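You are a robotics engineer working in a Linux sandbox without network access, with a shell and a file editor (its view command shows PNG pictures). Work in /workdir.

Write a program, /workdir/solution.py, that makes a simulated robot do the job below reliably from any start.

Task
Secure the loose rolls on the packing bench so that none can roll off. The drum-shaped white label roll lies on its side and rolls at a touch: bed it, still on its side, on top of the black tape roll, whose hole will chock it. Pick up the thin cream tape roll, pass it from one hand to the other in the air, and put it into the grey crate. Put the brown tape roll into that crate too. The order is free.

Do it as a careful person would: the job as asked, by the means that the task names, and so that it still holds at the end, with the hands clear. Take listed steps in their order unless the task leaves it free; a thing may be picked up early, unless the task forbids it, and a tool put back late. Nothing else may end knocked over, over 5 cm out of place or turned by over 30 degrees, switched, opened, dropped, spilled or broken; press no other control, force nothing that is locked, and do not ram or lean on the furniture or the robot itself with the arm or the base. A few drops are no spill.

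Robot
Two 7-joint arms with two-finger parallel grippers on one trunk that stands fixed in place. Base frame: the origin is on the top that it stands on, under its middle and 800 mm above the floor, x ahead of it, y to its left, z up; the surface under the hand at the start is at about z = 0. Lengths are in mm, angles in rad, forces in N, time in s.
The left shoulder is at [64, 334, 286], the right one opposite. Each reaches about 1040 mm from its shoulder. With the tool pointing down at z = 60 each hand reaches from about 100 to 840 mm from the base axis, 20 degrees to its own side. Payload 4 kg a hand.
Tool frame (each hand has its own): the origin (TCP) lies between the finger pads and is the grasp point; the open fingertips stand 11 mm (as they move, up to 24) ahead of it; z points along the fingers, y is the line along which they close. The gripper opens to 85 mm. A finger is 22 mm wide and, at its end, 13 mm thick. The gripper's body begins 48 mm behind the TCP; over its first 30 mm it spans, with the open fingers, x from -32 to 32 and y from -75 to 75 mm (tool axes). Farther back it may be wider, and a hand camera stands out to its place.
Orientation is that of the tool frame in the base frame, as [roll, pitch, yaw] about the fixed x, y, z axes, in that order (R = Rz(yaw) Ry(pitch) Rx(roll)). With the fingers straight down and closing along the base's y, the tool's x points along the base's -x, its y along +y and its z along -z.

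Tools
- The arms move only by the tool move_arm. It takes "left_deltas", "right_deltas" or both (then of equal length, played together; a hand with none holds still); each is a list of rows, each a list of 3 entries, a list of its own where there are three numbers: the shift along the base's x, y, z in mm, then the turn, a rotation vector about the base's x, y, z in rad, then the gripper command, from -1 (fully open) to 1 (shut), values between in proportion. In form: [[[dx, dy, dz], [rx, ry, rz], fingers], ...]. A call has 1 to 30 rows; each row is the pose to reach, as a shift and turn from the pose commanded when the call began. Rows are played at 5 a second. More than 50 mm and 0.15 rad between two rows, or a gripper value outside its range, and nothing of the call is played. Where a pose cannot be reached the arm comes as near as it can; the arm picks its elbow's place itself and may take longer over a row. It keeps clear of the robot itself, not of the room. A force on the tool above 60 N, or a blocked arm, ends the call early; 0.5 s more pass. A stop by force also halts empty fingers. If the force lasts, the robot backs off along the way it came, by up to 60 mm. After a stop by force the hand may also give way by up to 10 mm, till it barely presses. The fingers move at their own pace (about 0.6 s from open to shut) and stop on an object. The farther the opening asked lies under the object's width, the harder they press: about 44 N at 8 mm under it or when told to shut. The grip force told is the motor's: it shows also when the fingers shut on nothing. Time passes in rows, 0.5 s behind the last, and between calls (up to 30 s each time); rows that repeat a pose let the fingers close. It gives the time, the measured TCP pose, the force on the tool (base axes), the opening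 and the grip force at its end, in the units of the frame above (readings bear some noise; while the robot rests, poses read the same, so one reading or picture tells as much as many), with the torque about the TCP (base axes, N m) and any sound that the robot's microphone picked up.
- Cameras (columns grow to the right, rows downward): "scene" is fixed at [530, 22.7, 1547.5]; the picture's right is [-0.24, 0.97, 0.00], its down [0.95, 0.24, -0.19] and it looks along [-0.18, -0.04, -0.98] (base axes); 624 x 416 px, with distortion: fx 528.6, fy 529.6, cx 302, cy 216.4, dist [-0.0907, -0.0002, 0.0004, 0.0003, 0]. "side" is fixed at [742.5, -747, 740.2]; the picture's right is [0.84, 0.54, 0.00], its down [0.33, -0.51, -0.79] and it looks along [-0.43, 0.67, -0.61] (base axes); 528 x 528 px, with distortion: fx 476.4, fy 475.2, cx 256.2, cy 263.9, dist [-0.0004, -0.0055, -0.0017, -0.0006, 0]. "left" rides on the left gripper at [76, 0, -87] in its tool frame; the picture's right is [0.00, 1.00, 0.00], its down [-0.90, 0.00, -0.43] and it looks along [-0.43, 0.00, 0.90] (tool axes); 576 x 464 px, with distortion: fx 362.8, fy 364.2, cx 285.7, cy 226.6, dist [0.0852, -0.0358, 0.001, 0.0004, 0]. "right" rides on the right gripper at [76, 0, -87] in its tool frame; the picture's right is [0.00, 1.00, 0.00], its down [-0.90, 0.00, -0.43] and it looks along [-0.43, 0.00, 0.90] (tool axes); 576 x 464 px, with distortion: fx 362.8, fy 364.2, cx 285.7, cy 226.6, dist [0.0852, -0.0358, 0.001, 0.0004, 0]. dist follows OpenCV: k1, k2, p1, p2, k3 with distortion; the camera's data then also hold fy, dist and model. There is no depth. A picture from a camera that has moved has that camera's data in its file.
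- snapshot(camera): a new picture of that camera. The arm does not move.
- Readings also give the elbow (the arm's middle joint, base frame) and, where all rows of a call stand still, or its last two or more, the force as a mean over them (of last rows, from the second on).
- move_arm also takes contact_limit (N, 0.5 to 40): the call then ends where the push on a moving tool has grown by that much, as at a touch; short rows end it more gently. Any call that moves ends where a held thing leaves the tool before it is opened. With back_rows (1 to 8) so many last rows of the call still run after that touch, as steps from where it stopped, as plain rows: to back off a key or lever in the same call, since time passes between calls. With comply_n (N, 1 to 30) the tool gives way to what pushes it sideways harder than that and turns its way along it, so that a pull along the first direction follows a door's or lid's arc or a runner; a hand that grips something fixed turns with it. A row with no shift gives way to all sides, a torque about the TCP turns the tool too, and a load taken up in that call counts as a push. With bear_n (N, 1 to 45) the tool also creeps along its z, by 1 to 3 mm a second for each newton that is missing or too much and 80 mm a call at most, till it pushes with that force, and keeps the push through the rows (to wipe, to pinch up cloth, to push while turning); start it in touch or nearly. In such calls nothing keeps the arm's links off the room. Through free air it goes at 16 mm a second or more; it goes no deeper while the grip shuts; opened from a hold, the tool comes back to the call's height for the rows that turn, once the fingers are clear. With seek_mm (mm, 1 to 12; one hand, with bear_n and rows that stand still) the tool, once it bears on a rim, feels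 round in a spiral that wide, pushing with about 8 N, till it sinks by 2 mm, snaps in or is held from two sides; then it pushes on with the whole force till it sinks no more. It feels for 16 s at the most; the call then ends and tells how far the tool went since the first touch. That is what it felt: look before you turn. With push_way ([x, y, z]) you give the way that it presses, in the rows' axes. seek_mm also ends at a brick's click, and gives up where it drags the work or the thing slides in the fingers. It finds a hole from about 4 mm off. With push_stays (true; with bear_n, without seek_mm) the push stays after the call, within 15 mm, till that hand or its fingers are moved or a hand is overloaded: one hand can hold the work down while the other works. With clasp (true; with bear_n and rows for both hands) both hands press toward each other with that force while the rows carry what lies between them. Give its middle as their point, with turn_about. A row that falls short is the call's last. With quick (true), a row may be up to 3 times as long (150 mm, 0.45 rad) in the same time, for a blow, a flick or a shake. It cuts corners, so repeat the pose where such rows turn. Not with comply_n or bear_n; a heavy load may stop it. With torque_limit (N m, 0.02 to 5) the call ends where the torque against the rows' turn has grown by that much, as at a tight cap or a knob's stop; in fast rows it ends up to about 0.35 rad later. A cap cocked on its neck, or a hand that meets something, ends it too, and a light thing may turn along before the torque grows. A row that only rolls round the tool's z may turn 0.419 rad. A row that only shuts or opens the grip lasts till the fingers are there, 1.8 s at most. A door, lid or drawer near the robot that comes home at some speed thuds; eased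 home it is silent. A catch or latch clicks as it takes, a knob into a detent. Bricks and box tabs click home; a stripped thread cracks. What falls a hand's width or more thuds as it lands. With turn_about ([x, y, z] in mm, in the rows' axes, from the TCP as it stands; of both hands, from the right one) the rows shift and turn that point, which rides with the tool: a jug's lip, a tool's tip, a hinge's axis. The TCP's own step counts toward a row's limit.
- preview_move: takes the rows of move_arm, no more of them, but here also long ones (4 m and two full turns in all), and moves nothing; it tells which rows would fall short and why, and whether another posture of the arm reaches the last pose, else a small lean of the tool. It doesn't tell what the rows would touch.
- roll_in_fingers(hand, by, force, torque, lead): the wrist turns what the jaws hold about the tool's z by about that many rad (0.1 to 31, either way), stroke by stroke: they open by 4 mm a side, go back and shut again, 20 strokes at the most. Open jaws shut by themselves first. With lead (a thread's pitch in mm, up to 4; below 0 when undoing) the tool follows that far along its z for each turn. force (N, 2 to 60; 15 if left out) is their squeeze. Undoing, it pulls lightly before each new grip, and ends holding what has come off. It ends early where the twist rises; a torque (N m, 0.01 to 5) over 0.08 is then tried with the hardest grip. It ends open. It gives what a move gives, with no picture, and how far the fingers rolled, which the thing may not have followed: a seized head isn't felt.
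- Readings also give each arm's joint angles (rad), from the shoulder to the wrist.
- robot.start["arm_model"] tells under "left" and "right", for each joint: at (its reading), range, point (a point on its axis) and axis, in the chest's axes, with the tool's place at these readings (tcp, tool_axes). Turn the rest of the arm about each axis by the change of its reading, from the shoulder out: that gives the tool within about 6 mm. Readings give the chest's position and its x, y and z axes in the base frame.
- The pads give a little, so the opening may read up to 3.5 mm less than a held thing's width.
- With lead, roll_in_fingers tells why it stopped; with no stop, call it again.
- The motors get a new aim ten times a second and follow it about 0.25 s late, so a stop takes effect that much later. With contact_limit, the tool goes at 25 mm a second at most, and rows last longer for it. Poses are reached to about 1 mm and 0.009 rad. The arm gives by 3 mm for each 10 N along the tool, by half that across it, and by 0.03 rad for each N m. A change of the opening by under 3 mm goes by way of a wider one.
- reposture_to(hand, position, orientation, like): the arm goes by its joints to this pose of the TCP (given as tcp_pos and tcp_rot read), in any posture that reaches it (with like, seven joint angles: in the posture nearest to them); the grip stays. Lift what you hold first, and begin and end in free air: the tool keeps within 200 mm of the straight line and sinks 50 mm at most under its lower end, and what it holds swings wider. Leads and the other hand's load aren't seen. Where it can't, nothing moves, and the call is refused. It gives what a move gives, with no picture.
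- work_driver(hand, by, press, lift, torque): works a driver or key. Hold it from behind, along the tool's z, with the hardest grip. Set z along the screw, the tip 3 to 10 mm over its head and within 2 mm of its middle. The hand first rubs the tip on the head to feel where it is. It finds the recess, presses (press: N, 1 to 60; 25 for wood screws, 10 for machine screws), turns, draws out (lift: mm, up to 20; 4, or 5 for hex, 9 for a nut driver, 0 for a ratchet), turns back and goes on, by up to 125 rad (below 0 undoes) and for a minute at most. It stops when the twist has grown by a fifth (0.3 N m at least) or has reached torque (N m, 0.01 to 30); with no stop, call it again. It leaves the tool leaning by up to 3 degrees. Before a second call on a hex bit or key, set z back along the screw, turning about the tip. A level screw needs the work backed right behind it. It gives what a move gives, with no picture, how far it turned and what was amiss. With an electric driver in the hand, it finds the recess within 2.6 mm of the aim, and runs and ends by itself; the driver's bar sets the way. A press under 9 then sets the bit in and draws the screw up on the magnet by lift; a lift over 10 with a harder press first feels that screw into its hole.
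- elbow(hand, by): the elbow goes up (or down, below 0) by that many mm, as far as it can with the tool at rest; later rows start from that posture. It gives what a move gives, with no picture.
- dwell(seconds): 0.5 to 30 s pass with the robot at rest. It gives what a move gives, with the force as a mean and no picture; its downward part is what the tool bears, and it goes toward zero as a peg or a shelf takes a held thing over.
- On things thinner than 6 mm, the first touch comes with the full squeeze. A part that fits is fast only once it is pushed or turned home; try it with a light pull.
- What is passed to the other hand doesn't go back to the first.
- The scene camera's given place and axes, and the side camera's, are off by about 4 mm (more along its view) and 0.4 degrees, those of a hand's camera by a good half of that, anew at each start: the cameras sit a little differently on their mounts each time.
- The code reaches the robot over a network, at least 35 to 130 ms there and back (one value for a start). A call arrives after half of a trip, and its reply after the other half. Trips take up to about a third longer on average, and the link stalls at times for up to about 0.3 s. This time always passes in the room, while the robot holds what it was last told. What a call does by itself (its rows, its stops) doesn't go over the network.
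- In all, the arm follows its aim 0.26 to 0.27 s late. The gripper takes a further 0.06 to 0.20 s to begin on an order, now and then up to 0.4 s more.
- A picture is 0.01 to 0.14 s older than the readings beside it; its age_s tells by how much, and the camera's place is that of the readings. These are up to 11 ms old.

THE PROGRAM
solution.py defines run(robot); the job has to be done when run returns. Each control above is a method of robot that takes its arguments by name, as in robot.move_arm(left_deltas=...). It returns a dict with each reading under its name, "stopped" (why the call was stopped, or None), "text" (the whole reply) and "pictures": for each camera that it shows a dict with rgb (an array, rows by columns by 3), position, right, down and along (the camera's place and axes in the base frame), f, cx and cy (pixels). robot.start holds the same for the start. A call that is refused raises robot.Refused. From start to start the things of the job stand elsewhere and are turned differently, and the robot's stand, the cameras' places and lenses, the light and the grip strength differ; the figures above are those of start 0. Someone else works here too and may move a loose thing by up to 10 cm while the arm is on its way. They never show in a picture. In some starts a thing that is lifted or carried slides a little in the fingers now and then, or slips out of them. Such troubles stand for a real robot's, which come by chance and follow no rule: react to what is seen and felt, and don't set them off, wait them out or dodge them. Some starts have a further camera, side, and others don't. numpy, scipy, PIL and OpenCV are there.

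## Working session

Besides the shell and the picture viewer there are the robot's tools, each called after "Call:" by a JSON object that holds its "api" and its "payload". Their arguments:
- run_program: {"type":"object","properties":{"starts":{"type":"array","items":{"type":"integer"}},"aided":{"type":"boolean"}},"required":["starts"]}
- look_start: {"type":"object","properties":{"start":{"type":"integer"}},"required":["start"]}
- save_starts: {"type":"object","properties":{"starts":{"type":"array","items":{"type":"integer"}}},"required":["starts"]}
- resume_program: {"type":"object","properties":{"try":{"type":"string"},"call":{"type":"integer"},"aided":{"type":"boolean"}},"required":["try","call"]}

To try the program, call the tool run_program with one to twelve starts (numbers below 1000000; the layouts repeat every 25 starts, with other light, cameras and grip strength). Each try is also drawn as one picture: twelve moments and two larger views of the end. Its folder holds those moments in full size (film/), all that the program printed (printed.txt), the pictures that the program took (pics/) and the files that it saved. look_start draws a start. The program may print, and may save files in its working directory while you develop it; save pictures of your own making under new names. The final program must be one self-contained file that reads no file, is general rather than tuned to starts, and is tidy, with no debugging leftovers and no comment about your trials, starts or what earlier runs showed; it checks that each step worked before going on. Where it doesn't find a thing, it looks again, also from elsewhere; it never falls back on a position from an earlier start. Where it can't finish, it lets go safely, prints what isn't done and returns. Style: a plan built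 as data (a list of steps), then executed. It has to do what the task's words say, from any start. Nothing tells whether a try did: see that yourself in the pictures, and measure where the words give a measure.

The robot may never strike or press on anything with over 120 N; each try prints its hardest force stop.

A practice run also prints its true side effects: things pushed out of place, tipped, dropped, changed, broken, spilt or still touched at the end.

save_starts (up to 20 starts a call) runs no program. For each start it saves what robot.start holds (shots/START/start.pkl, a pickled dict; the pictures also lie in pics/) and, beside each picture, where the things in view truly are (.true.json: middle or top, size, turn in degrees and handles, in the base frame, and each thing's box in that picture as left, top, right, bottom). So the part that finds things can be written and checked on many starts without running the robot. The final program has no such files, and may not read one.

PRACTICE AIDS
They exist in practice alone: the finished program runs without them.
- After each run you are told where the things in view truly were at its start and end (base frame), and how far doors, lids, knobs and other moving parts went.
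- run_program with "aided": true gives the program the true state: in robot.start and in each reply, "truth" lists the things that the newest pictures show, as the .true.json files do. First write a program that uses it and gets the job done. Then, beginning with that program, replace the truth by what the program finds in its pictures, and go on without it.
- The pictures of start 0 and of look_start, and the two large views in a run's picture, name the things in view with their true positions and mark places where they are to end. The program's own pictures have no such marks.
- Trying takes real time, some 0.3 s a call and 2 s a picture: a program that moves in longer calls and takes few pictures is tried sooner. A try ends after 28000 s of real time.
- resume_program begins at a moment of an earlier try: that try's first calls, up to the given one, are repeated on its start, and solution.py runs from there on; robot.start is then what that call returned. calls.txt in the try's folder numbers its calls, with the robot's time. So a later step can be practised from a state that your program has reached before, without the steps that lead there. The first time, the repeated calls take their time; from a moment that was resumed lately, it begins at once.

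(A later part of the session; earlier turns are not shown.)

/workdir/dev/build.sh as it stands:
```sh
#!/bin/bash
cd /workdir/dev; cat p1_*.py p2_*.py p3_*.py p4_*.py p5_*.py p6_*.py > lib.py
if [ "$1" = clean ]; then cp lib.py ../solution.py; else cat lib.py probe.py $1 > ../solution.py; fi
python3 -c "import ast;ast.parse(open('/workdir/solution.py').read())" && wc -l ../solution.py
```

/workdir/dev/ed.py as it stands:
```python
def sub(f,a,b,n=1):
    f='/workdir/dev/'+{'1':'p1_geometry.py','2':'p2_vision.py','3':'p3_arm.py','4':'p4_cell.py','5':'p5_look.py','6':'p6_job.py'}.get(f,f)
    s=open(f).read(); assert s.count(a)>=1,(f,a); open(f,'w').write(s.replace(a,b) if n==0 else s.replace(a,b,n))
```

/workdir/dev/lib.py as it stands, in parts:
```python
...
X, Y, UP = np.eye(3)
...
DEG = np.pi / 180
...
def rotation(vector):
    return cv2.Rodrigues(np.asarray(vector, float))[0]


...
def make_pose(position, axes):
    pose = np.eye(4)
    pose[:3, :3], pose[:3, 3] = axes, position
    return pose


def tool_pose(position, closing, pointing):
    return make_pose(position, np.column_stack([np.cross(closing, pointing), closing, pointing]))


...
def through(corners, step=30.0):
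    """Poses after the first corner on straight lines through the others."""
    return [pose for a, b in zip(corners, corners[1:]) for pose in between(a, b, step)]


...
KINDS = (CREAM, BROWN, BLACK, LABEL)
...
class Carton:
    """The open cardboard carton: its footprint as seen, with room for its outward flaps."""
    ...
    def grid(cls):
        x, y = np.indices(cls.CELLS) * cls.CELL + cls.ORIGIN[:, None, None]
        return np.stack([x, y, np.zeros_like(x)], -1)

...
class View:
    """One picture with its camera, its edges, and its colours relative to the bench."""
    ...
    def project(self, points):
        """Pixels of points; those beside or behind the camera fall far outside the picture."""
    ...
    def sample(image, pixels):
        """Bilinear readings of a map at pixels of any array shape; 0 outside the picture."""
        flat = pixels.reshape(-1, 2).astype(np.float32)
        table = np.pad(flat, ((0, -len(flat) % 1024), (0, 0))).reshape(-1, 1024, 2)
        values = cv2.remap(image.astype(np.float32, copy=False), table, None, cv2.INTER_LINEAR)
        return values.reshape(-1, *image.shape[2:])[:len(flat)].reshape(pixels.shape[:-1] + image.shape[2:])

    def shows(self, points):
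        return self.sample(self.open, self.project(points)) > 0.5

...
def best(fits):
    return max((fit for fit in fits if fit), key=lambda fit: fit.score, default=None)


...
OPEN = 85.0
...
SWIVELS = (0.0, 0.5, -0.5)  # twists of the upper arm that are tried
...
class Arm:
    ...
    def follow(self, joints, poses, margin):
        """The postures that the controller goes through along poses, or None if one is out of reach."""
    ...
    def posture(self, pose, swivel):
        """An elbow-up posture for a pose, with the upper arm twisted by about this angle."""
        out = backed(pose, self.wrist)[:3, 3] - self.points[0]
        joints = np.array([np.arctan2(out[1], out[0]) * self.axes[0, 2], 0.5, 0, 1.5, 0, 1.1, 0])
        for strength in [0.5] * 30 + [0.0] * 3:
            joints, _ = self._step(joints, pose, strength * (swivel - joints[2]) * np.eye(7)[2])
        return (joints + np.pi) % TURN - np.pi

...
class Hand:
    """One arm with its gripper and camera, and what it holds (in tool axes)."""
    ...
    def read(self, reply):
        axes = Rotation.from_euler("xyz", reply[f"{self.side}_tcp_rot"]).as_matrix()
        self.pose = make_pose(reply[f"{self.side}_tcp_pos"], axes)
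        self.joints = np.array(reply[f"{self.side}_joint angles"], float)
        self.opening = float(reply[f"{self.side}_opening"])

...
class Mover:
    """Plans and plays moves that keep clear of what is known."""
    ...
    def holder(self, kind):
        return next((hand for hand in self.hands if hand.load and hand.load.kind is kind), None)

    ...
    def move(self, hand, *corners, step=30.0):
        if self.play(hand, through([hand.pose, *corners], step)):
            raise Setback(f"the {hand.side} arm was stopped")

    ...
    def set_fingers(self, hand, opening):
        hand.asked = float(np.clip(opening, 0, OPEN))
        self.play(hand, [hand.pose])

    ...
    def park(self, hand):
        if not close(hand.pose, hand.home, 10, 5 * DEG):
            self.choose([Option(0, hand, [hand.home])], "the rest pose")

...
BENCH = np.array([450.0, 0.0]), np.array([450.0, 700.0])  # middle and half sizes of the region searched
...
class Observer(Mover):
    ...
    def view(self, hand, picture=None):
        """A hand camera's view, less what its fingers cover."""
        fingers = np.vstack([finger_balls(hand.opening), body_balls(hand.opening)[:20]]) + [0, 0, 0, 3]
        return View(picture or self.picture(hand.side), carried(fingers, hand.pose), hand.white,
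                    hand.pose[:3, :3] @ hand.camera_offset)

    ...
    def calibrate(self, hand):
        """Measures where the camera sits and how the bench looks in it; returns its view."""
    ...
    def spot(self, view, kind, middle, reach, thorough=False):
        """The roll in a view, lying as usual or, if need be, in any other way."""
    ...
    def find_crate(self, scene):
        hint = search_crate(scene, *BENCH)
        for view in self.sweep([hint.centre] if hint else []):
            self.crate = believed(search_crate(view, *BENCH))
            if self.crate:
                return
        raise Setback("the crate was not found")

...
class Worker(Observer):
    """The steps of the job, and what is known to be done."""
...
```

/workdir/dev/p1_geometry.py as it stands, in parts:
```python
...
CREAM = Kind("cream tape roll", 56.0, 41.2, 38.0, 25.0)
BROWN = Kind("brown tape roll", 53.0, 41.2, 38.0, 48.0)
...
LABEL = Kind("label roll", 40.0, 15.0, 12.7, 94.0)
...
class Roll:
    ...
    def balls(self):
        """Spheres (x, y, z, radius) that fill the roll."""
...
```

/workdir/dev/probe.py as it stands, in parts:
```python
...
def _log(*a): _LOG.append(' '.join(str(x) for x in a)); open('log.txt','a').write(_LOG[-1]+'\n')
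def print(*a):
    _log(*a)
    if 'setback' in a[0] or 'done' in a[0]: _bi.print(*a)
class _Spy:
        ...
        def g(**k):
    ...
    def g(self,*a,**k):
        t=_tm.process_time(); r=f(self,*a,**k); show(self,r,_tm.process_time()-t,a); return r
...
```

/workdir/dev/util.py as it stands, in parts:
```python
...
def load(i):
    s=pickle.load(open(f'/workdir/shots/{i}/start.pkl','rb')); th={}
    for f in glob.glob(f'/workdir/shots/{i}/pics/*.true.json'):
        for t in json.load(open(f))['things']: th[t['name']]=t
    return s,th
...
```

View /workdir/pics/m0.png

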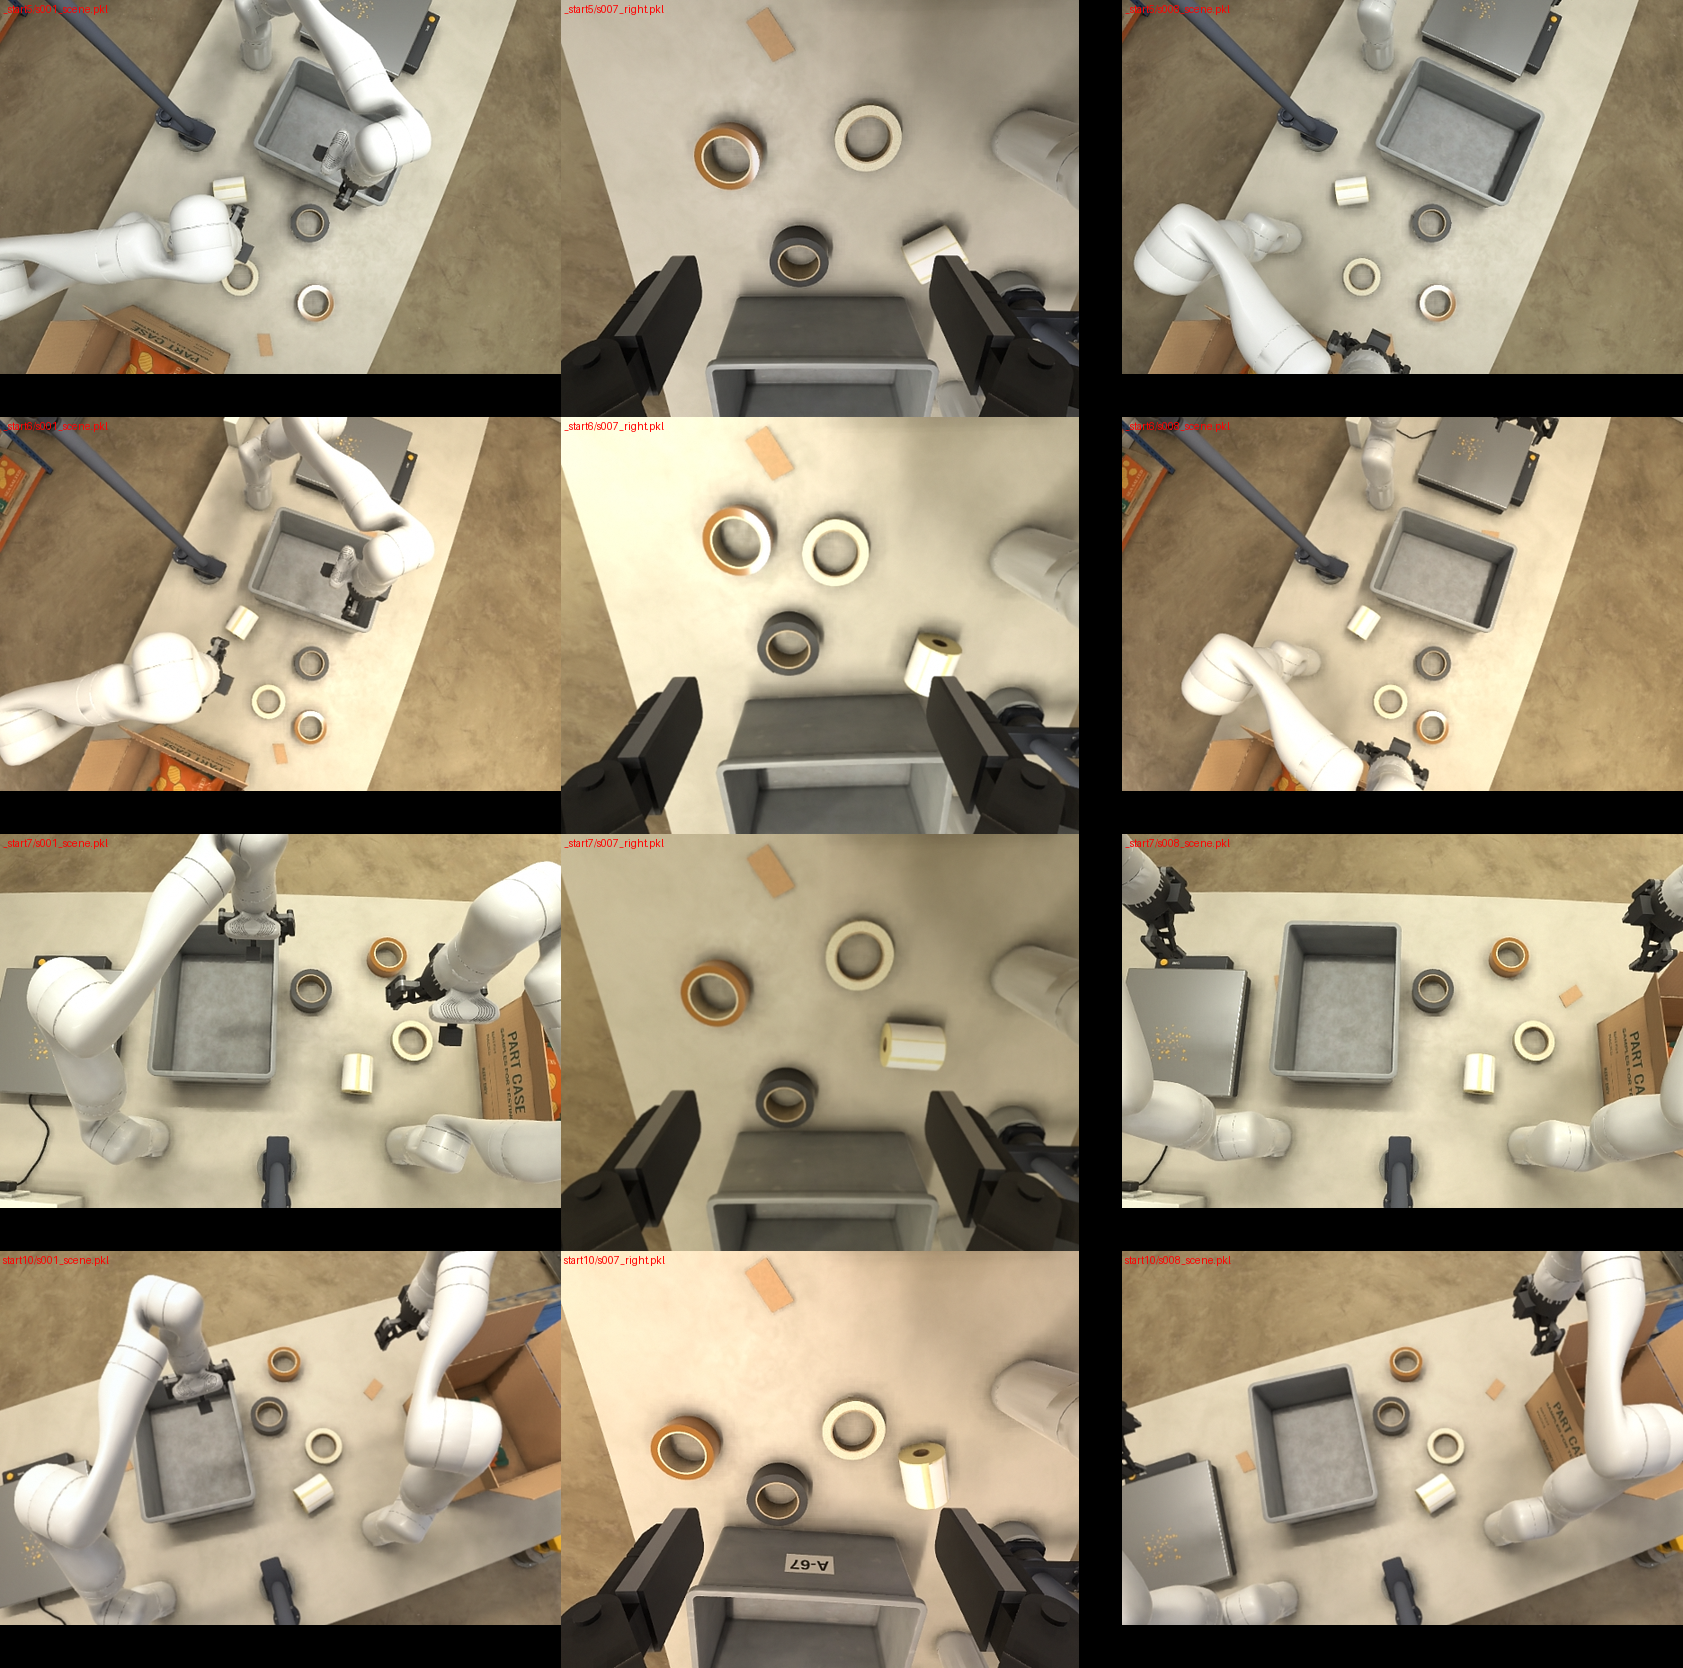

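```bash
cd /workdir/dev; cat util.py; cat > t9.py <<'E'
from data import *
from util import load
for i in range(25):
    st,th=load(i); cx=th['right box flap']['centre'][0]
    hs=[Hand(st,s) for s in('left','right')]
    v=View(st['pictures']['scene'],np.vstack([h.balls() for h in hs]+[Mover.MAST]))
    x,z=np.meshgrid(np.linspace(cx-150,cx+150,20),np.linspace(20,370,20)); y=-555+np.maximum(z-240,0)*0.4
    P=np.stack([x,y,z],-1).reshape(-1,3); P=P[v.shows(P)]
    x,y=np.meshgrid(np.linspace(1050,1200,10),np.linspace(-500,500,30)); F=np.stack([x,y,0*x],-1).reshape(-1,3); F=F[v.shows(F)]
    f=lambda im,Q: np.percentile(v.sample(im,v.project(Q)),[10,50,90]) if len(Q)>10 else None
    print(i,len(P),'card red',f(v.red,P),'yel',f(v.yellow,P),'floor red',f(v.red,F),'yel',f(v.yellow,F))
E
python3 t9.py; cat f70.txt | tail -n +5
```

```text
import pickle,json,glob,os,numpy as np,cv2
np.set_printoptions(precision=2, suppress=True, linewidth=160)
def load(i):
    s=pickle.load(open(f'/workdir/shots/{i}/start.pkl','rb')); th={}
    for f in glob.glob(f'/workdir/shots/{i}/pics/*.true.json'):
        for t in json.load(open(f))['things']: th[t['name']]=t
    return s,th
def proj(p,P):
    d=np.asarray(P,float)-p['position']; z=d@p['along']; x=d@p['right']/z; y=d@p['down']/z
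    k1,k2,p1,p2,k3=p['dist']; r=x*x+y*y; g=1+k1*r+k2*r*r+k3*r**3
    return np.stack([p['f']*(x*g+2*p1*x*y+p2*(r+2*x*x))+p['cx'],p['fy']*(y*g+p1*(r+2*y*y)+2*p2*x*y)+p['cy']],-1)
def ortho(p,c,yaw,z,W,H,res=1.0):
    u,v=np.meshgrid(np.arange(-W,W+res/2,res),np.arange(-H,H+res/2,res)); ca,sa=np.cos(yaw),np.sin(yaw)
    P=np.stack([c[0]+ca*u-sa*v,c[1]+sa*u+ca*v,np.full_like(u,z)],-1); m=proj(p,P).astype(np.float32)
    return cv2.remap(p['rgb'],m[...,0],m[...,1],cv2.INTER_LINEAR)
0 167 card red [0.11 0.18 0.2 ] yel [0.14 0.24 0.26] floor red None yel None
1 233 card red [0.13 0.2  0.21] yel [0.21 0.25 0.27] floor red None yel None
2 400 card red [0.09 0.2  0.21] yel [0.12 0.25 0.26] floor red [0.09 0.1  0.11] yel [0.17 0.18 0.2 ]
3 162 card red [0.16 0.2  0.21] yel [0.24 0.26 0.27] floor red None yel None
4 400 card red [0.14 0.2  0.21] yel [0.2  0.25 0.27] floor red None yel None
5 392 card red [0.1  0.16 0.19] yel [0.17 0.23 0.26] floor red [0.05 0.07 0.08] yel [0.16 0.17 0.18]
6 378 card red [0.1  0.13 0.17] yel [0.08 0.14 0.18] floor red [0.01 0.03 0.04] yel [0.07 0.09 0.11]
7 233 card red [0.06 0.19 0.21] yel [0.17 0.25 0.27] floor red None yel None
8 56 card red [0.01 0.06 0.16] yel [0.03 0.09 0.23] floor red [0.07 0.08 0.09] yel [0.16 0.16 0.17]
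9 400 card red [0.12 0.18 0.2 ] yel [0.19 0.25 0.26] floor red [0.06 0.07 0.08] yel [0.16 0.17 0.19]
10 21 card red [0.16 0.2  0.21] yel [0.16 0.26 0.28] floor red [0.06 0.07 0.09] yel [0.16 0.18 0.2 ]
11 400 card red [0.16 0.2  0.22] yel [0.24 0.26 0.28] floor red None yel None
12 246 card red [0.15 0.21 0.22] yel [0.24 0.28 0.3 ] floor red [0.06 0.07 0.08] yel [0.16 0.17 0.18]
13 229 card red [0.17 0.21 0.23] yel [0.19 0.22 0.24] floor red [0.07 0.08 0.09] yel [0.16 0.17 0.18]
14 400 card red [0.17 0.21 0.22] yel [0.21 0.25 0.27] floor red [0.06 0.08 0.09] yel [0.17 0.18 0.19]
15 331 card red [0.1  0.19 0.21] yel [0.17 0.26 0.27] floor red None yel None
16 208 card red [0.12 0.18 0.19] yel [0.22 0.26 0.27] floor red [0.06 0.06 0.08] yel [0.15 0.16 0.17]
17 70 card red [0.14 0.18 0.19] yel [0.21 0.26 0.27] floor red [0.06 0.08 0.09] yel [0.16 0.17 0.18]
18 253 card red [0.16 0.21 0.22] yel [0.24 0.27 0.29] floor red [0.07 0.08 0.1 ] yel [0.17 0.18 0.19]
19 113 card red [0.22 0.24 0.26] yel [0.2  0.22 0.26] floor red [0.08 0.09 0.1 ] yel [0.15 0.16 0.18]
20 144 card red [0.16 0.19 0.2 ] yel [0.22 0.24 0.26] floor red None yel None
21 317 card red [0.16 0.2  0.23] yel [0.21 0.25 0.3 ] floor red None yel None
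22 284 card red [0.17 0.2  0.22] yel [0.23 0.26 0.27] floor red None yel None
23 0 card red None yel None floor red [0.06 0.06 0.08] yel [0.16 0.17 0.18]
24 182 card red [0.15 0.2  0.21] yel [0.2  0.25 0.27] floor red None yel None
```

```bash
cd /workdir/dev; python3 - <<'E'
from ed import sub
sub('2','''(view.red > 0.14) * (view.yellow > 0.15)''','''(view.red > 0.12) * (view.yellow > 0.12)''')
sub('4','''        self.home = tool_pose([410, 400 * outward, 485], X * outward, -UP)
''','''        self.home = tool_pose([410, 400 * outward, 485], X * outward, -UP)
        self.outlook = make_pose(self.home[:3, 3], rotation(35 * DEG * outward * X) @ self.home[:3, :3])
''')
sub('6','''        self.carton = find_carton([self.scene()])
        views = []
        for hand in self.hands:
            self.set_fingers(hand, OPEN)
            self.park(hand)
            views.append(self.calibrate(hand))
        scene = self.scene()
        self.carton = find_carton(views + [scene])
        self.find_crate(scene)
        for kind in KINDS:
            fit = self.spot(views[1], kind, *BENCH) or self.spot(views[0], kind, *BENCH)
            if fit:
                self.rolls[kind] = fit
''','''        inner, outer = [], []
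        for hand in self.hands:
            self.set_fingers(hand, OPEN)
            self.park(hand)
            inner.append(self.calibrate(hand))
            self.move(hand, hand.outlook)
            outer.append(self.view(hand))
            self.move(hand, hand.home)
        scene = self.scene()
        self.carton = find_carton([*inner, *outer, scene])
        self.find_crate(scene)
        for kind in KINDS:
            fit = best(self.spot(view, kind, *BENCH) for view in inner)
            if fit:
                self.rolls[kind] = fit
''')
E
cat >> probe.py <<'E'

_fc=find_carton
def find_carton(views):
    c=_fc(views); m=c.reach==0; g=Carton.grid(); _log('    carton',(g[m][:,:2].min(0),g[m][:,:2].max(0),m.sum()) if m.any() else None); np.save('carton.npy',m); return c
E
./build.sh; python3 - <<'E'
import sys; sys.path.insert(0,'/workdir/dev')
from lib import *
from util import load
for i in (0,9):
  st,_=load(i)
  for s in('left','right'):
    h=Hand(st,s)
    for sw in SWIVELS:
        q=h.arm.posture(h.home,sw); r=h.arm.follow(q,through([h.home,h.outlook]),0); print(s,h.outlook[:3,2],r and r[-1])
E
ps aux | grep fake | head -3; cat f70.txt | tail -n +5
```

```text
1590 ../solution.py
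left [ 0.    0.57 -0.82] [ 0.16  0.13 -0.17  1.32  0.62  1.85 -1.77]
left [ 0.    0.57 -0.82] [ 0.57  0.12  0.32  1.34  0.57  1.81 -1.71]
left [ 0.    0.57 -0.82] [-0.2   0.17 -0.61  1.31  0.69  1.89 -1.84]
right [ 0.   -0.57 -0.82] [ 0.15  0.13 -0.17  1.32  0.62  1.85 -1.77]
right [ 0.   -0.57 -0.82] [ 0.56  0.12  0.32  1.34  0.57  1.81 -1.71]
right [ 0.   -0.57 -0.82] [-0.2   0.17 -0.62  1.31  0.69  1.89 -1.84]
left [ 0.    0.57 -0.82] [ 0.16  0.13 -0.17  1.32  0.62  1.85 -1.77]
left [ 0.    0.57 -0.82] [ 0.56  0.12  0.32  1.34  0.57  1.81 -1.71]
left [ 0.    0.57 -0.82] [-0.2   0.17 -0.62  1.31  0.69  1.89 -1.84]
right [ 0.   -0.57 -0.82] [ 0.15  0.13 -0.17  1.33  0.62  1.85 -1.77]
right [ 0.   -0.57 -0.82] [ 0.56  0.12  0.32  1.34  0.57  1.81 -1.71]
right [ 0.   -0.57 -0.82] [-0.2   0.17 -0.62  1.31  0.69  1.89 -1.84]
agent     3035  0.0  0.0   4320  2688 ?        S    08:44   0:00 grep fake
```

```bash
cd /workdir/dev; cat > inject.py <<'E'


# ======== development: forced drops ========
_SC={ # kind, step, purpose-call index, fraction
 'label mid':(LABEL,'bed',0,0.55),'label late':(LABEL,'bed',0,0.85),'label lift':(LABEL,'pick',1,0.5),'label early':(LABEL,'bed',0,0.25),
 'cream mid':(CREAM,'hand_over',-1,0.45),'cream late':(CREAM,'hand_over',-1,0.7),'cream end':(CREAM,'hand_over',-1,1.0),
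 'cream taken':(CREAM,'stow',-2,0.3),'brown mid':(BROWN,'stow',-1,0.4),'brown late':(BROWN,'stow',-1,0.6),'brown end':(BROWN,'stow',-1,0.9),'label over':(LABEL,'bed',0,1.0)}
_ORDER=open('/dev/null') and ORDER
class _Drop:
    def __init__(s,r):
        s.r=r; s.start=r.start; s.Refused=r.Refused; s.n=0; s.done=False
        key=round(sum(r.start['left_joint angles'])+sum(r.start['right_joint angles']),2)
        s.name=_ORDER.get(key) or list(_SC)[int(abs(key)*100)%len(_SC)]; _bi.print('scenario',s.name,key)
    def __getattr__(s,n): return getattr(s.r,n)
    def move_arm(s,**k):
        kind,step,idx,fr=_SC[s.name]; w=_WORK[0]; h=w.holder(kind); key=h and f'{h.side}_deltas'
        if not s.done and h and key in k and step in [x.name for x in _tb.extract_stack()] and h.asked==0:
            rows=k[key]; far=np.linalg.norm(rows[-1][0][:2])>120
            hit=(idx==-1 and far) or (idx==-2 and len(rows)>4) or (idx==0 and far) or (idx==1 and s.n==1); s.n+=1
            if hit:
                s.done=True; i=min(int(fr*len(rows)),len(rows)-1,22); rows=(rows+[rows[-1]]*8)[:i+7]; op=1-2*min(h.width+16,85)/85
                k[key]=[[r[0],r[1],op if i<=j<i+4 else r[2]] for j,r in enumerate(rows)]
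                _log('      INJECT',s.name); rep=dict(s.r.move_arm(**k)); rep2=s.r.move_arm(**{key:[[[0,0,0],[0,0,0],1]]}); rep2['stopped']='the held thing left the tool (forced)'
                return rep2
        return s.r.move_arm(**k)
_WORK=[]
_i2=Worker.__init__
def _i3(self,robot): _i2(self,robot); _WORK.append(self)
Worker.__init__=_i3
_run2=run
def run(robot): _run2(_Drop(robot))
E
cat > order.py <<'E'
import sys,pickle
from util import load
o={}
for a in sys.argv[1:]:
    i,n=a.split('='); st,_=load(int(i)); o[round(sum(st['left_joint angles'])+sum(st['right_joint angles']),2)]=n.replace('_',' ')
assert len(o)==len(sys.argv)-1
open('inj_now.py','w').write(open('inject.py').read().replace("open('/dev/null') and ORDER",repr(o)))
E
python3 order.py 16=label_mid 17=label_late 18=label_lift 19=label_early 21=cream_mid 1=cream_late 2=cream_end 13=cream_taken 15=brown_mid 22=brown_late 0=brown_end 24=label_over && ./build.sh inj_now.py; grep -h "load " ../runs/007_start{3,4}/log.txt
```

```text
1621 ../solution.py
    load right cream [  0.  -45.7  14.7] [ -0.1   0.  -57.3]
    load right cream [  0.4 -46.6  14.5] [  0.1   0.1 -57.3]
    load left cream [  0.4 -45.4  14.3] [ 0.4 -0.1 57.3]
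    load right brown [ -0.2 -44.4  16.6] [ -0.1   0.1 -57.3]
    load right brown [  0.3 -44.3  19.2] [ -0.7   0.  -57.3]
    load right label [-0.9 -0.1 -2.6] [-57.3  -0.   -0.2]
    load right label [-1.1 -0.2  0.5] [-57.3  -0.1  -0. ]
    load right label [-1.  -0.1  0.7] [-57.3  -0.   -0. ]
    load right label [-1.1 -0.1  1. ] [-57.3  -0.1  -0.2]
    load right cream [  0.  -45.9  14.3] [  0.    0.2 -57.3]
    load right cream [ -0. -46.  14.] [  0.1  -0.1 -57.3]
    load left cream [ -0.2 -45.9  13.6] [ 0.1 -0.3 57.3]
    load right brown [ -0.3 -44.3  17.8] [ -0.1   0.3 -57.3]
    load right brown [ -0.1 -43.9  17.7] [ -0.2   0.2 -57.3]
    load right label [-0.8  0.5 -1.7] [-57.3  -0.3   0.1]
    load right label [-0.7  0.6 -1.9] [-57.3  -0.4   0.1]
    load right label [-0.6  0.2 -2. ] [-57.3  -0.3   0.2]
    load right label [-0.6  0.2 -1.9] [-57.3  -0.3  -0.6]
```

Call:
{"api": "run_program", "payload": {"starts": [16,17,18,19,21,1,2,13,15,22,0,24], "aided": true}}

```text
start 16: the program ran to its end; ended at 313 s after 170 calls; force stops 0; side effects: none; picture: runs/008_start16/film.png
truly, at the start (base frame, mm): label roll middle [216.0, -169.0, 40.0], turned 127.0 degrees; duct tape middle [522.0, -118.0, 24.0], turned 0.0 degrees; masking tape middle [338.0, -385.0, 13.0], turned -21.0 degrees; weighing tote middle [418.0, 126.0, 90.0], turned -3.0 degrees; parcel tape roll middle [563.0, -294.0, 24.0], turned 163.0 degrees; right box flap middle [230.0, -528.0, 319.0], turned to 112.0 degrees (shut 0.0, open 110.0)
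truly, at the end (base frame, mm): label roll middle [517.0, -109.0, 86.0], turned 120.0 degrees; duct tape middle [523.0, -118.0, 24.0], turned 0.0 degrees; masking tape middle [497.0, 121.0, 17.0], turned -8.0 degrees; weighing tote middle [418.0, 126.0, 90.0], turned -4.0 degrees; parcel tape roll middle [339.0, 162.0, 28.0], turned -85.0 degrees; right box flap middle [230.0, -528.0, 319.0], turned to 112.0 degrees (shut 0.0, open 110.0); front box flap middle [423.0, -710.0, 316.0], turned to 108.0 degrees (shut 0.0, open 110.0)
truly, parts that move: right box flap turns from 0 (shut) to 110 (open) degrees: 112 at the start, 112 to 112 on the way, 112 at the end; front box flap turns from 0 (shut) to 110 (open) degrees: 108 at the start, 108 to 108 on the way, 108 at the end
scenario label mid 13.51
  setback: the brown tape roll slipped out of the right hand
  setback: the label roll slipped out of the right hand
all done

start 17: the program ran to its end; ended at 546 s after 153 calls; force stops 0; side effects: none; picture: runs/008_start17/film.png
truly, at the start (base frame, mm): label roll middle [298.0, -180.0, 40.0], turned -22.0 degrees; duct tape middle [451.0, -145.0, 24.0], turned -125.0 degrees; masking tape middle [321.0, -334.0, 13.0], turned -45.0 degrees; weighing tote middle [400.0, 160.0, 90.0], turned -180.0 degrees; parcel tape roll middle [623.0, -337.0, 24.0], turned -167.0 degrees; right box flap middle [230.0, -528.0, 319.0], turned to 112.0 degrees (shut 0.0, open 110.0); front box flap middle [424.0, -710.0, 316.0], turned to 108.0 degrees (shut 0.0, open 110.0)
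truly, at the end (base frame, mm): label roll middle [298.0, -180.0, 40.0], turned -22.0 degrees; duct tape middle [451.0, -145.0, 24.0], turned -125.0 degrees; masking tape middle [482.0, 162.0, 17.0], turned -10.0 degrees; weighing tote middle [400.0, 160.0, 90.0], turned -180.0 degrees; parcel tape roll middle [320.0, 192.0, 28.0], turned -83.0 degrees; right box flap middle [230.0, -528.0, 319.0], turned to 112.0 degrees (shut 0.0, open 110.0); front box flap middle [424.0, -710.0, 316.0], turned to 108.0 degrees (shut 0.0, open 110.0)
truly, parts that move: right box flap turns from 0 (shut) to 110 (open) degrees: 112 at the start, 112 to 112 on the way, 112 at the end; front box flap turns from 0 (shut) to 110 (open) degrees: 108 at the start, 108 to 108 on the way, 108 at the end; tare key slides from 0 (shut) to 2 (open) mm: -0 at the start, -0 to -0 on the way, -0 at the end
scenario label late 4.15
  setback: the label roll is not where it was seen
  setback: the label roll is not where it was seen
  setback: the label roll is not where it was seen
  setback: the label roll has moved
  setback: the label roll is not where it was seen
  setback: the label roll is not where it was seen
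  setback: the label roll has moved
  setback: the label roll has moved
  setback: the label roll is not where it was seen
not done: pick up the label roll; bed the label roll on the black tape roll

start 18: the program ran to its end; ended at 270 s after 146 calls; force stops 0; side effects: none; picture: runs/008_start18/film.png
truly, at the start (base frame, mm): label roll middle [289.0, -140.0, 40.0], turned 115.0 degrees; duct tape middle [526.0, -114.0, 24.0], turned -75.0 degrees; masking tape middle [368.0, -287.0, 13.0], turned -98.0 degrees; weighing tote middle [408.0, 141.0, 90.0], turned 3.0 degrees; parcel tape roll middle [669.0, -339.0, 24.0], turned -73.0 degrees; right box flap middle [230.0, -528.0, 319.0], turned to 112.0 degrees (shut 0.0, open 110.0); front box flap middle [424.0, -710.0, 316.0], turned to 108.0 degrees (shut 0.0, open 110.0)
truly, at the end (base frame, mm): label roll middle [521.0, -106.0, 87.0], turned 120.0 degrees; duct tape middle [526.0, -114.0, 24.0], turned -75.0 degrees; masking tape middle [328.0, 139.0, 17.0], turned 157.0 degrees; weighing tote middle [408.0, 141.0, 90.0], turned 3.0 degrees; parcel tape roll middle [488.0, 177.0, 28.0], turned -55.0 degrees; right box flap middle [230.0, -528.0, 319.0], turned to 112.0 degrees (shut 0.0, open 110.0); front box flap middle [424.0, -710.0, 316.0], turned to 108.0 degrees (shut 0.0, open 110.0)
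truly, parts that move: right box flap turns from 0 (shut) to 110 (open) degrees: 112 at the start, 112 to 112 on the way, 112 at the end; front box flap turns from 0 (shut) to 110 (open) degrees: 108 at the start, 108 to 108 on the way, 108 at the end
scenario label lift 14.57
  setback: the label roll slipped out of the right hand
all done

start 19: the program ran to its end; ended at 468 s after 177 calls; force stops 0; side effects: none; picture: runs/008_start19/film.png
truly, at the start (base frame, mm): label roll middle [300.0, -168.0, 40.0], turned -140.0 degrees; duct tape middle [478.0, -156.0, 24.0], turned 167.0 degrees; masking tape middle [460.0, -328.0, 13.0], turned 59.0 degrees; weighing tote middle [526.0, 134.0, 90.0], turned 6.0 degrees; parcel tape roll middle [651.0, -257.0, 24.0], turned 119.0 degrees; right box flap middle [230.0, -528.0, 319.0], turned to 112.0 degrees (shut 0.0, open 110.0); front box flap middle [424.0, -710.0, 316.0], turned to 108.0 degrees (shut 0.0, open 110.0); cardboard offcut middle [480.0, -487.0, 2.0], turned 130.0 degrees
truly, at the end (base frame, mm): label roll middle [470.0, -163.0, 86.0], turned -134.0 degrees; duct tape middle [478.0, -155.0, 24.0], turned 167.0 degrees; masking tape middle [446.0, 125.0, 17.0], turned -12.0 degrees; weighing tote middle [526.0, 134.0, 90.0], turned 6.0 degrees; parcel tape roll middle [605.0, 144.0, 28.0], turned 127.0 degrees; right box flap middle [230.0, -528.0, 319.0], turned to 112.0 degrees (shut 0.0, open 110.0); front box flap middle [424.0, -710.0, 316.0], turned to 108.0 degrees (shut 0.0, open 110.0)
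truly, parts that move: right box flap turns from 0 (shut) to 110 (open) degrees: 112 at the start, 112 to 112 on the way, 112 at the end; front box flap turns from 0 (shut) to 110 (open) degrees: 108 at the start, 108 to 108 on the way, 108 at the end; tare key slides from 0 (shut) to 2 (open) mm: -0 at the start, -0 to -0 on the way, -0 at the end
scenario label early 8.33
  setback: the label roll has moved
  setback: the label roll is not where it was seen
  setback: the label roll has moved
  setback: the label roll has moved
  setback: the label roll has moved
  setback: the label roll is not where it was seen
  setback: the label roll slipped out of the right hand
all done

start 21: the program ran to its end; ended at 657 s after 183 calls; force stops 0; side effects: none; picture: runs/008_start21/film.png
truly, at the start (base frame, mm): label roll middle [275.0, -118.0, 40.0], turned 163.0 degrees; duct tape middle [539.0, -216.0, 24.0], turned -93.0 degrees; masking tape middle [303.0, -254.0, 13.0], turned -22.0 degrees; weighing tote middle [400.0, 160.0, 90.0], turned -180.0 degrees; parcel tape roll middle [581.0, -383.0, 24.0], turned 172.0 degrees; right box flap middle [230.0, -528.0, 319.0], turned to 112.0 degrees (shut 0.0, open 110.0); front box flap middle [424.0, -710.0, 316.0], turned to 108.0 degrees (shut 0.0, open 110.0)
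truly, at the end (base frame, mm): label roll middle [529.0, -213.0, 86.0], turned 165.0 degrees; duct tape middle [539.0, -216.0, 24.0], turned -93.0 degrees; masking tape middle [474.0, -15.0, 54.0], turned -147.0 degrees; weighing tote middle [400.0, 161.0, 90.0], turned -180.0 degrees; parcel tape roll middle [479.0, 191.0, 28.0], turned 180.0 degrees; right box flap middle [230.0, -528.0, 319.0], turned to 112.0 degrees (shut 0.0, open 110.0); front box flap middle [424.0, -710.0, 316.0], turned to 108.0 degrees (shut 0.0, open 110.0)
truly, parts that move: right box flap turns from 0 (shut) to 110 (open) degrees: 112 at the start, 112 to 112 on the way, 112 at the end; front box flap turns from 0 (shut) to 110 (open) degrees: 108 at the start, 108 to 108 on the way, 108 at the end; back box flap turns from 0 (shut) to 110 (open) degrees: 108 at the start, 108 to 108 on the way, 108 at the end; tare key slides from 0 (shut) to 2 (open) mm: -0 at the start, -0 to -0 on the way, -0 at the end
scenario cream mid 14.37
  setback: the cream tape roll slipped out of the right hand
  setback: the cream tape roll has moved
  setback: the cream tape roll is not where it was seen
  setback: no clear way to the cream tape roll
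  setback: no clear way to the cream tape roll
  setback: no clear way to the cream tape roll
  setback: no clear way to the cream tape roll
  setback: no clear way to the cream tape roll
  setback: no clear way to the cream tape roll
  setback: the label roll is not where it was seen
  setback: the label roll is not where it was seen
  setback: the label roll is not where it was seen
  setback: the label roll has moved
  setback: the label roll has moved
  setback: the label roll is not where it was seen
not done: pick up the cream tape roll; pass the cream tape roll to the other hand; put the cream tape roll into the crate

start 1: the program ran to its end; ended at 255 s after 137 calls; force stops 0; side effects: none; picture: runs/008_start1/film.png
truly, at the start (base frame, mm): label roll middle [302.0, -241.0, 40.0], turned -10.0 degrees; duct tape middle [514.0, -98.0, 24.0], turned 111.0 degrees; masking tape middle [460.0, -287.0, 13.0], turned -35.0 degrees; weighing tote middle [450.0, 160.0, 90.0], turned 180.0 degrees; parcel tape roll middle [695.0, -302.0, 24.0], turned 153.0 degrees; right box flap middle [280.0, -528.0, 319.0], turned to 112.0 degrees (shut 0.0, open 110.0); front box flap middle [473.0, -710.0, 316.0], turned to 108.0 degrees (shut 0.0, open 110.0)
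truly, at the end (base frame, mm): label roll middle [502.0, -94.0, 85.0], turned -15.0 degrees; duct tape middle [514.0, -98.0, 24.0], turned 111.0 degrees; masking tape middle [531.0, 161.0, 17.0], turned -21.0 degrees; weighing tote middle [450.0, 160.0, 90.0], turned 180.0 degrees; parcel tape roll middle [372.0, 191.0, 28.0], turned -136.0 degrees; right box flap middle [280.0, -528.0, 319.0], turned to 112.0 degrees (shut 0.0, open 110.0); front box flap middle [473.0, -710.0, 316.0], turned to 108.0 degrees (shut 0.0, open 110.0)
truly, parts that move: right box flap turns from 0 (shut) to 110 (open) degrees: 112 at the start, 112 to 112 on the way, 112 at the end; front box flap turns from 0 (shut) to 110 (open) degrees: 108 at the start, 108 to 108 on the way, 108 at the end
scenario cream late 8.78
  setback: the cream tape roll has moved
  setback: the right arm was stopped on its way
all done

start 2: the program ran to its end; ended at 333 s after 148 calls; force stops 0; side effects: none; picture: runs/008_start2/film.png
truly, at the start (base frame, mm): label roll middle [329.0, -194.0, 40.0], turned 148.0 degrees; duct tape middle [502.0, -109.0, 24.0], turned -117.0 degrees; masking tape middle [471.0, -349.0, 13.0], turned -97.0 degrees; weighing tote middle [400.0, 160.0, 90.0], turned 180.0 degrees; parcel tape roll middle [661.0, -352.0, 24.0], turned -108.0 degrees; right box flap middle [230.0, -528.0, 319.0], turned to 112.0 degrees (shut 0.0, open 110.0)
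truly, at the end (base frame, mm): label roll middle [493.0, -104.0, 86.0], turned 151.0 degrees; duct tape middle [503.0, -109.0, 24.0], turned -117.0 degrees; masking tape middle [320.0, 159.0, 17.0], turned 131.0 degrees; weighing tote middle [400.0, 160.0, 90.0], turned -180.0 degrees; parcel tape roll middle [481.0, 159.0, 28.0], turned -105.0 degrees; right box flap middle [230.0, -528.0, 319.0], turned to 112.0 degrees (shut 0.0, open 110.0); front box flap middle [423.0, -710.0, 316.0], turned to 108.0 degrees (shut 0.0, open 110.0)
truly, parts that move: right box flap turns from 0 (shut) to 110 (open) degrees: 112 at the start, 112 to 112 on the way, 112 at the end; front box flap turns from 0 (shut) to 110 (open) degrees: 108 at the start, 108 to 108 on the way, 108 at the end; tare key slides from 0 (shut) to 2 (open) mm: -0 at the start, -0 to -0 on the way, -0 at the end
scenario cream end 13.88
  setback: the right arm was stopped on its way
  setback: the label roll is not where it was seen
  setback: the label roll is not where it was seen
all done

start 13: the program ran to its end; ended at 284 s after 154 calls; force stops 0; side effects: none; picture: runs/008_start13/film.png
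truly, at the start (base frame, mm): label roll middle [194.0, -189.0, 40.0], turned 98.0 degrees; duct tape middle [378.0, -177.0, 24.0], turned 102.0 degrees; masking tape middle [341.0, -423.0, 13.0], turned -143.0 degrees; weighing tote middle [408.0, 131.0, 90.0], turned -168.0 degrees; parcel tape roll middle [601.0, -355.0, 24.0], turned -136.0 degrees; right box flap middle [230.0, -528.0, 319.0], turned to 112.0 degrees (shut 0.0, open 110.0); front box flap middle [423.0, -710.0, 316.0], turned to 108.0 degrees (shut 0.0, open 110.0); back box flap middle [37.0, -710.0, 316.0], turned to 108.0 degrees (shut 0.0, open 110.0)
truly, at the end (base frame, mm): label roll middle [375.0, -166.0, 86.0], turned 105.0 degrees; duct tape middle [378.0, -177.0, 24.0], turned 102.0 degrees; masking tape middle [329.0, 114.0, 17.0], turned 76.0 degrees; weighing tote middle [408.0, 131.0, 90.0], turned -168.0 degrees; parcel tape roll middle [485.0, 148.0, 28.0], turned -125.0 degrees; right box flap middle [230.0, -528.0, 319.0], turned to 112.0 degrees (shut 0.0, open 110.0); front box flap middle [423.0, -710.0, 316.0], turned to 108.0 degrees (shut 0.0, open 110.0)
truly, parts that move: right box flap turns from 0 (shut) to 110 (open) degrees: 112 at the start, 112 to 112 on the way, 112 at the end; front box flap turns from 0 (shut) to 110 (open) degrees: 108 at the start, 108 to 108 on the way, 108 at the end; back box flap turns from 0 (shut) to 110 (open) degrees: 108 at the start, 108 to 108 on the way, 108 at the end
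scenario cream taken 6.37
  setback: the cream tape roll slipped out of the left hand
all done

start 15: the program ran to its end; ended at 322 s after 176 calls; force stops 0; side effects: none; picture: runs/008_start15/film.png
truly, at the start (base frame, mm): label roll middle [378.0, -193.0, 40.0], turned -80.0 degrees; duct tape middle [519.0, -130.0, 24.0], turned -47.0 degrees; masking tape middle [397.0, -342.0, 13.0], turned -93.0 degrees; weighing tote middle [386.0, 148.0, 90.0], turned -7.0 degrees; parcel tape roll middle [659.0, -293.0, 24.0], turned -7.0 degrees; right box flap middle [230.0, -528.0, 319.0], turned to 112.0 degrees (shut 0.0, open 110.0)
truly, at the end (base frame, mm): label roll middle [515.0, -120.0, 86.0], turned -76.0 degrees; duct tape middle [518.0, -131.0, 24.0], turned -48.0 degrees; masking tape middle [306.0, 160.0, 17.0], turned 129.0 degrees; weighing tote middle [386.0, 148.0, 90.0], turned -7.0 degrees; parcel tape roll middle [466.0, 103.0, 28.0], turned -78.0 degrees; right box flap middle [230.0, -528.0, 319.0], turned to 112.0 degrees (shut 0.0, open 110.0); front box flap middle [423.0, -710.0, 316.0], turned to 108.0 degrees (shut 0.0, open 110.0)
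truly, parts that move: right box flap turns from 0 (shut) to 110 (open) degrees: 112 at the start, 112 to 112 on the way, 112 at the end; front box flap turns from 0 (shut) to 110 (open) degrees: 108 at the start, 108 to 108 on the way, 108 at the end
scenario brown mid 13.45
  setback: the brown tape roll slipped out of the right hand
  setback: the brown tape roll slipped out of the right hand
all done

start 22: the program ran to its end; ended at 267 s after 132 calls; force stops 0; side effects: none; picture: runs/008_start22/film.png
truly, at the start (base frame, mm): label roll middle [230.0, -237.0, 40.0], turned 98.0 degrees; duct tape middle [511.0, -129.0, 24.0], turned 173.0 degrees; masking tape middle [318.0, -414.0, 13.0], turned 72.0 degrees; weighing tote middle [400.0, 160.0, 90.0], turned -180.0 degrees; parcel tape roll middle [536.0, -351.0, 24.0], turned 168.0 degrees; right box flap middle [230.0, -528.0, 319.0], turned to 112.0 degrees (shut 0.0, open 110.0); front box flap middle [424.0, -710.0, 316.0], turned to 108.0 degrees (shut 0.0, open 110.0)
truly, at the end (base frame, mm): label roll middle [512.0, -141.0, 85.0], turned 90.0 degrees; duct tape middle [511.0, -128.0, 24.0], turned 173.0 degrees; masking tape middle [318.0, 162.0, 17.0], turned -161.0 degrees; weighing tote middle [400.0, 160.0, 90.0], turned -180.0 degrees; parcel tape roll middle [478.0, 194.0, 28.0], turned 76.0 degrees; right box flap middle [230.0, -528.0, 319.0], turned to 112.0 degrees (shut 0.0, open 110.0); front box flap middle [424.0, -710.0, 316.0], turned to 108.0 degrees (shut 0.0, open 110.0)
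truly, parts that move: right box flap turns from 0 (shut) to 110 (open) degrees: 112 at the start, 112 to 112 on the way, 112 at the end; front box flap turns from 0 (shut) to 110 (open) degrees: 108 at the start, 108 to 108 on the way, 108 at the end
scenario brown late 14.38
  setback: the brown tape roll has moved
all done

start 0: the program ran to its end; ended at 274 s after 152 calls; force stops 0; side effects: none; picture: runs/008_start0/film.png
truly, at the start (base frame, mm): label roll middle [209.0, -263.0, 40.0], turned 78.0 degrees; duct tape middle [467.0, -153.0, 24.0], turned 63.0 degrees; masking tape middle [402.0, -321.0, 13.0], turned 152.0 degrees; weighing tote middle [400.0, 160.0, 90.0], turned -180.0 degrees; parcel tape roll middle [568.0, -314.0, 24.0], turned -173.0 degrees; right box flap middle [230.0, -528.0, 319.0], turned to 112.0 degrees (shut 0.0, open 110.0); front box flap middle [424.0, -710.0, 316.0], turned to 108.0 degrees (shut 0.0, open 110.0)
truly, at the end (base frame, mm): label roll middle [470.0, -140.0, 84.0], turned 76.0 degrees; duct tape middle [467.0, -154.0, 24.0], turned 63.0 degrees; masking tape middle [320.0, 161.0, 17.0], turned -94.0 degrees; weighing tote middle [400.0, 160.0, 90.0], turned -180.0 degrees; parcel tape roll middle [479.0, 162.0, 28.0], turned -161.0 degrees; right box flap middle [230.0, -528.0, 319.0], turned to 112.0 degrees (shut 0.0, open 110.0); front box flap middle [424.0, -710.0, 316.0], turned to 108.0 degrees (shut 0.0, open 110.0)
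truly, parts that move: right box flap turns from 0 (shut) to 110 (open) degrees: 112 at the start, 112 to 112 on the way, 112 at the end; front box flap turns from 0 (shut) to 110 (open) degrees: 108 at the start, 108 to 108 on the way, 108 at the end
scenario brown end 4.5
  setback: the brown tape roll slipped out of the right hand
all done

start 24: the program ran to its end; ended at 329 s after 161 calls; force stops 0; side effects: none; picture: runs/008_start24/film.png
truly, at the start (base frame, mm): label roll middle [231.0, -264.0, 40.0], turned -81.0 degrees; duct tape middle [510.0, -299.0, 24.0], turned 78.0 degrees; masking tape middle [350.0, -320.0, 13.0], turned 90.0 degrees; weighing tote middle [400.0, 160.0, 90.0], turned -180.0 degrees; parcel tape roll middle [667.0, -315.0, 24.0], turned 58.0 degrees; right box flap middle [230.0, -528.0, 319.0], turned to 112.0 degrees (shut 0.0, open 110.0); front box flap middle [424.0, -710.0, 316.0], turned to 108.0 degrees (shut 0.0, open 110.0); cardboard offcut middle [480.0, -487.0, 2.0], turned 130.0 degrees
truly, at the end (base frame, mm): label roll middle [511.0, -288.0, 86.0], turned -106.0 degrees; duct tape middle [508.0, -299.0, 24.0], turned 75.0 degrees; masking tape middle [477.0, 161.0, 17.0], turned 180.0 degrees; weighing tote middle [400.0, 160.0, 90.0], turned -180.0 degrees; parcel tape roll middle [319.0, 162.0, 28.0], turned 86.0 degrees; right box flap middle [230.0, -528.0, 319.0], turned to 112.0 degrees (shut 0.0, open 110.0); front box flap middle [424.0, -710.0, 316.0], turned to 108.0 degrees (shut 0.0, open 110.0)
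truly, parts that move: right box flap turns from 0 (shut) to 110 (open) degrees: 112 at the start, 112 to 112 on the way, 112 at the end; front box flap turns from 0 (shut) to 110 (open) degrees: 108 at the start, 108 to 108 on the way, 108 at the end
scenario label over 6.09
  setback: the right arm was stopped on its way
  setback: the label roll slipped out of the right hand
all done
```

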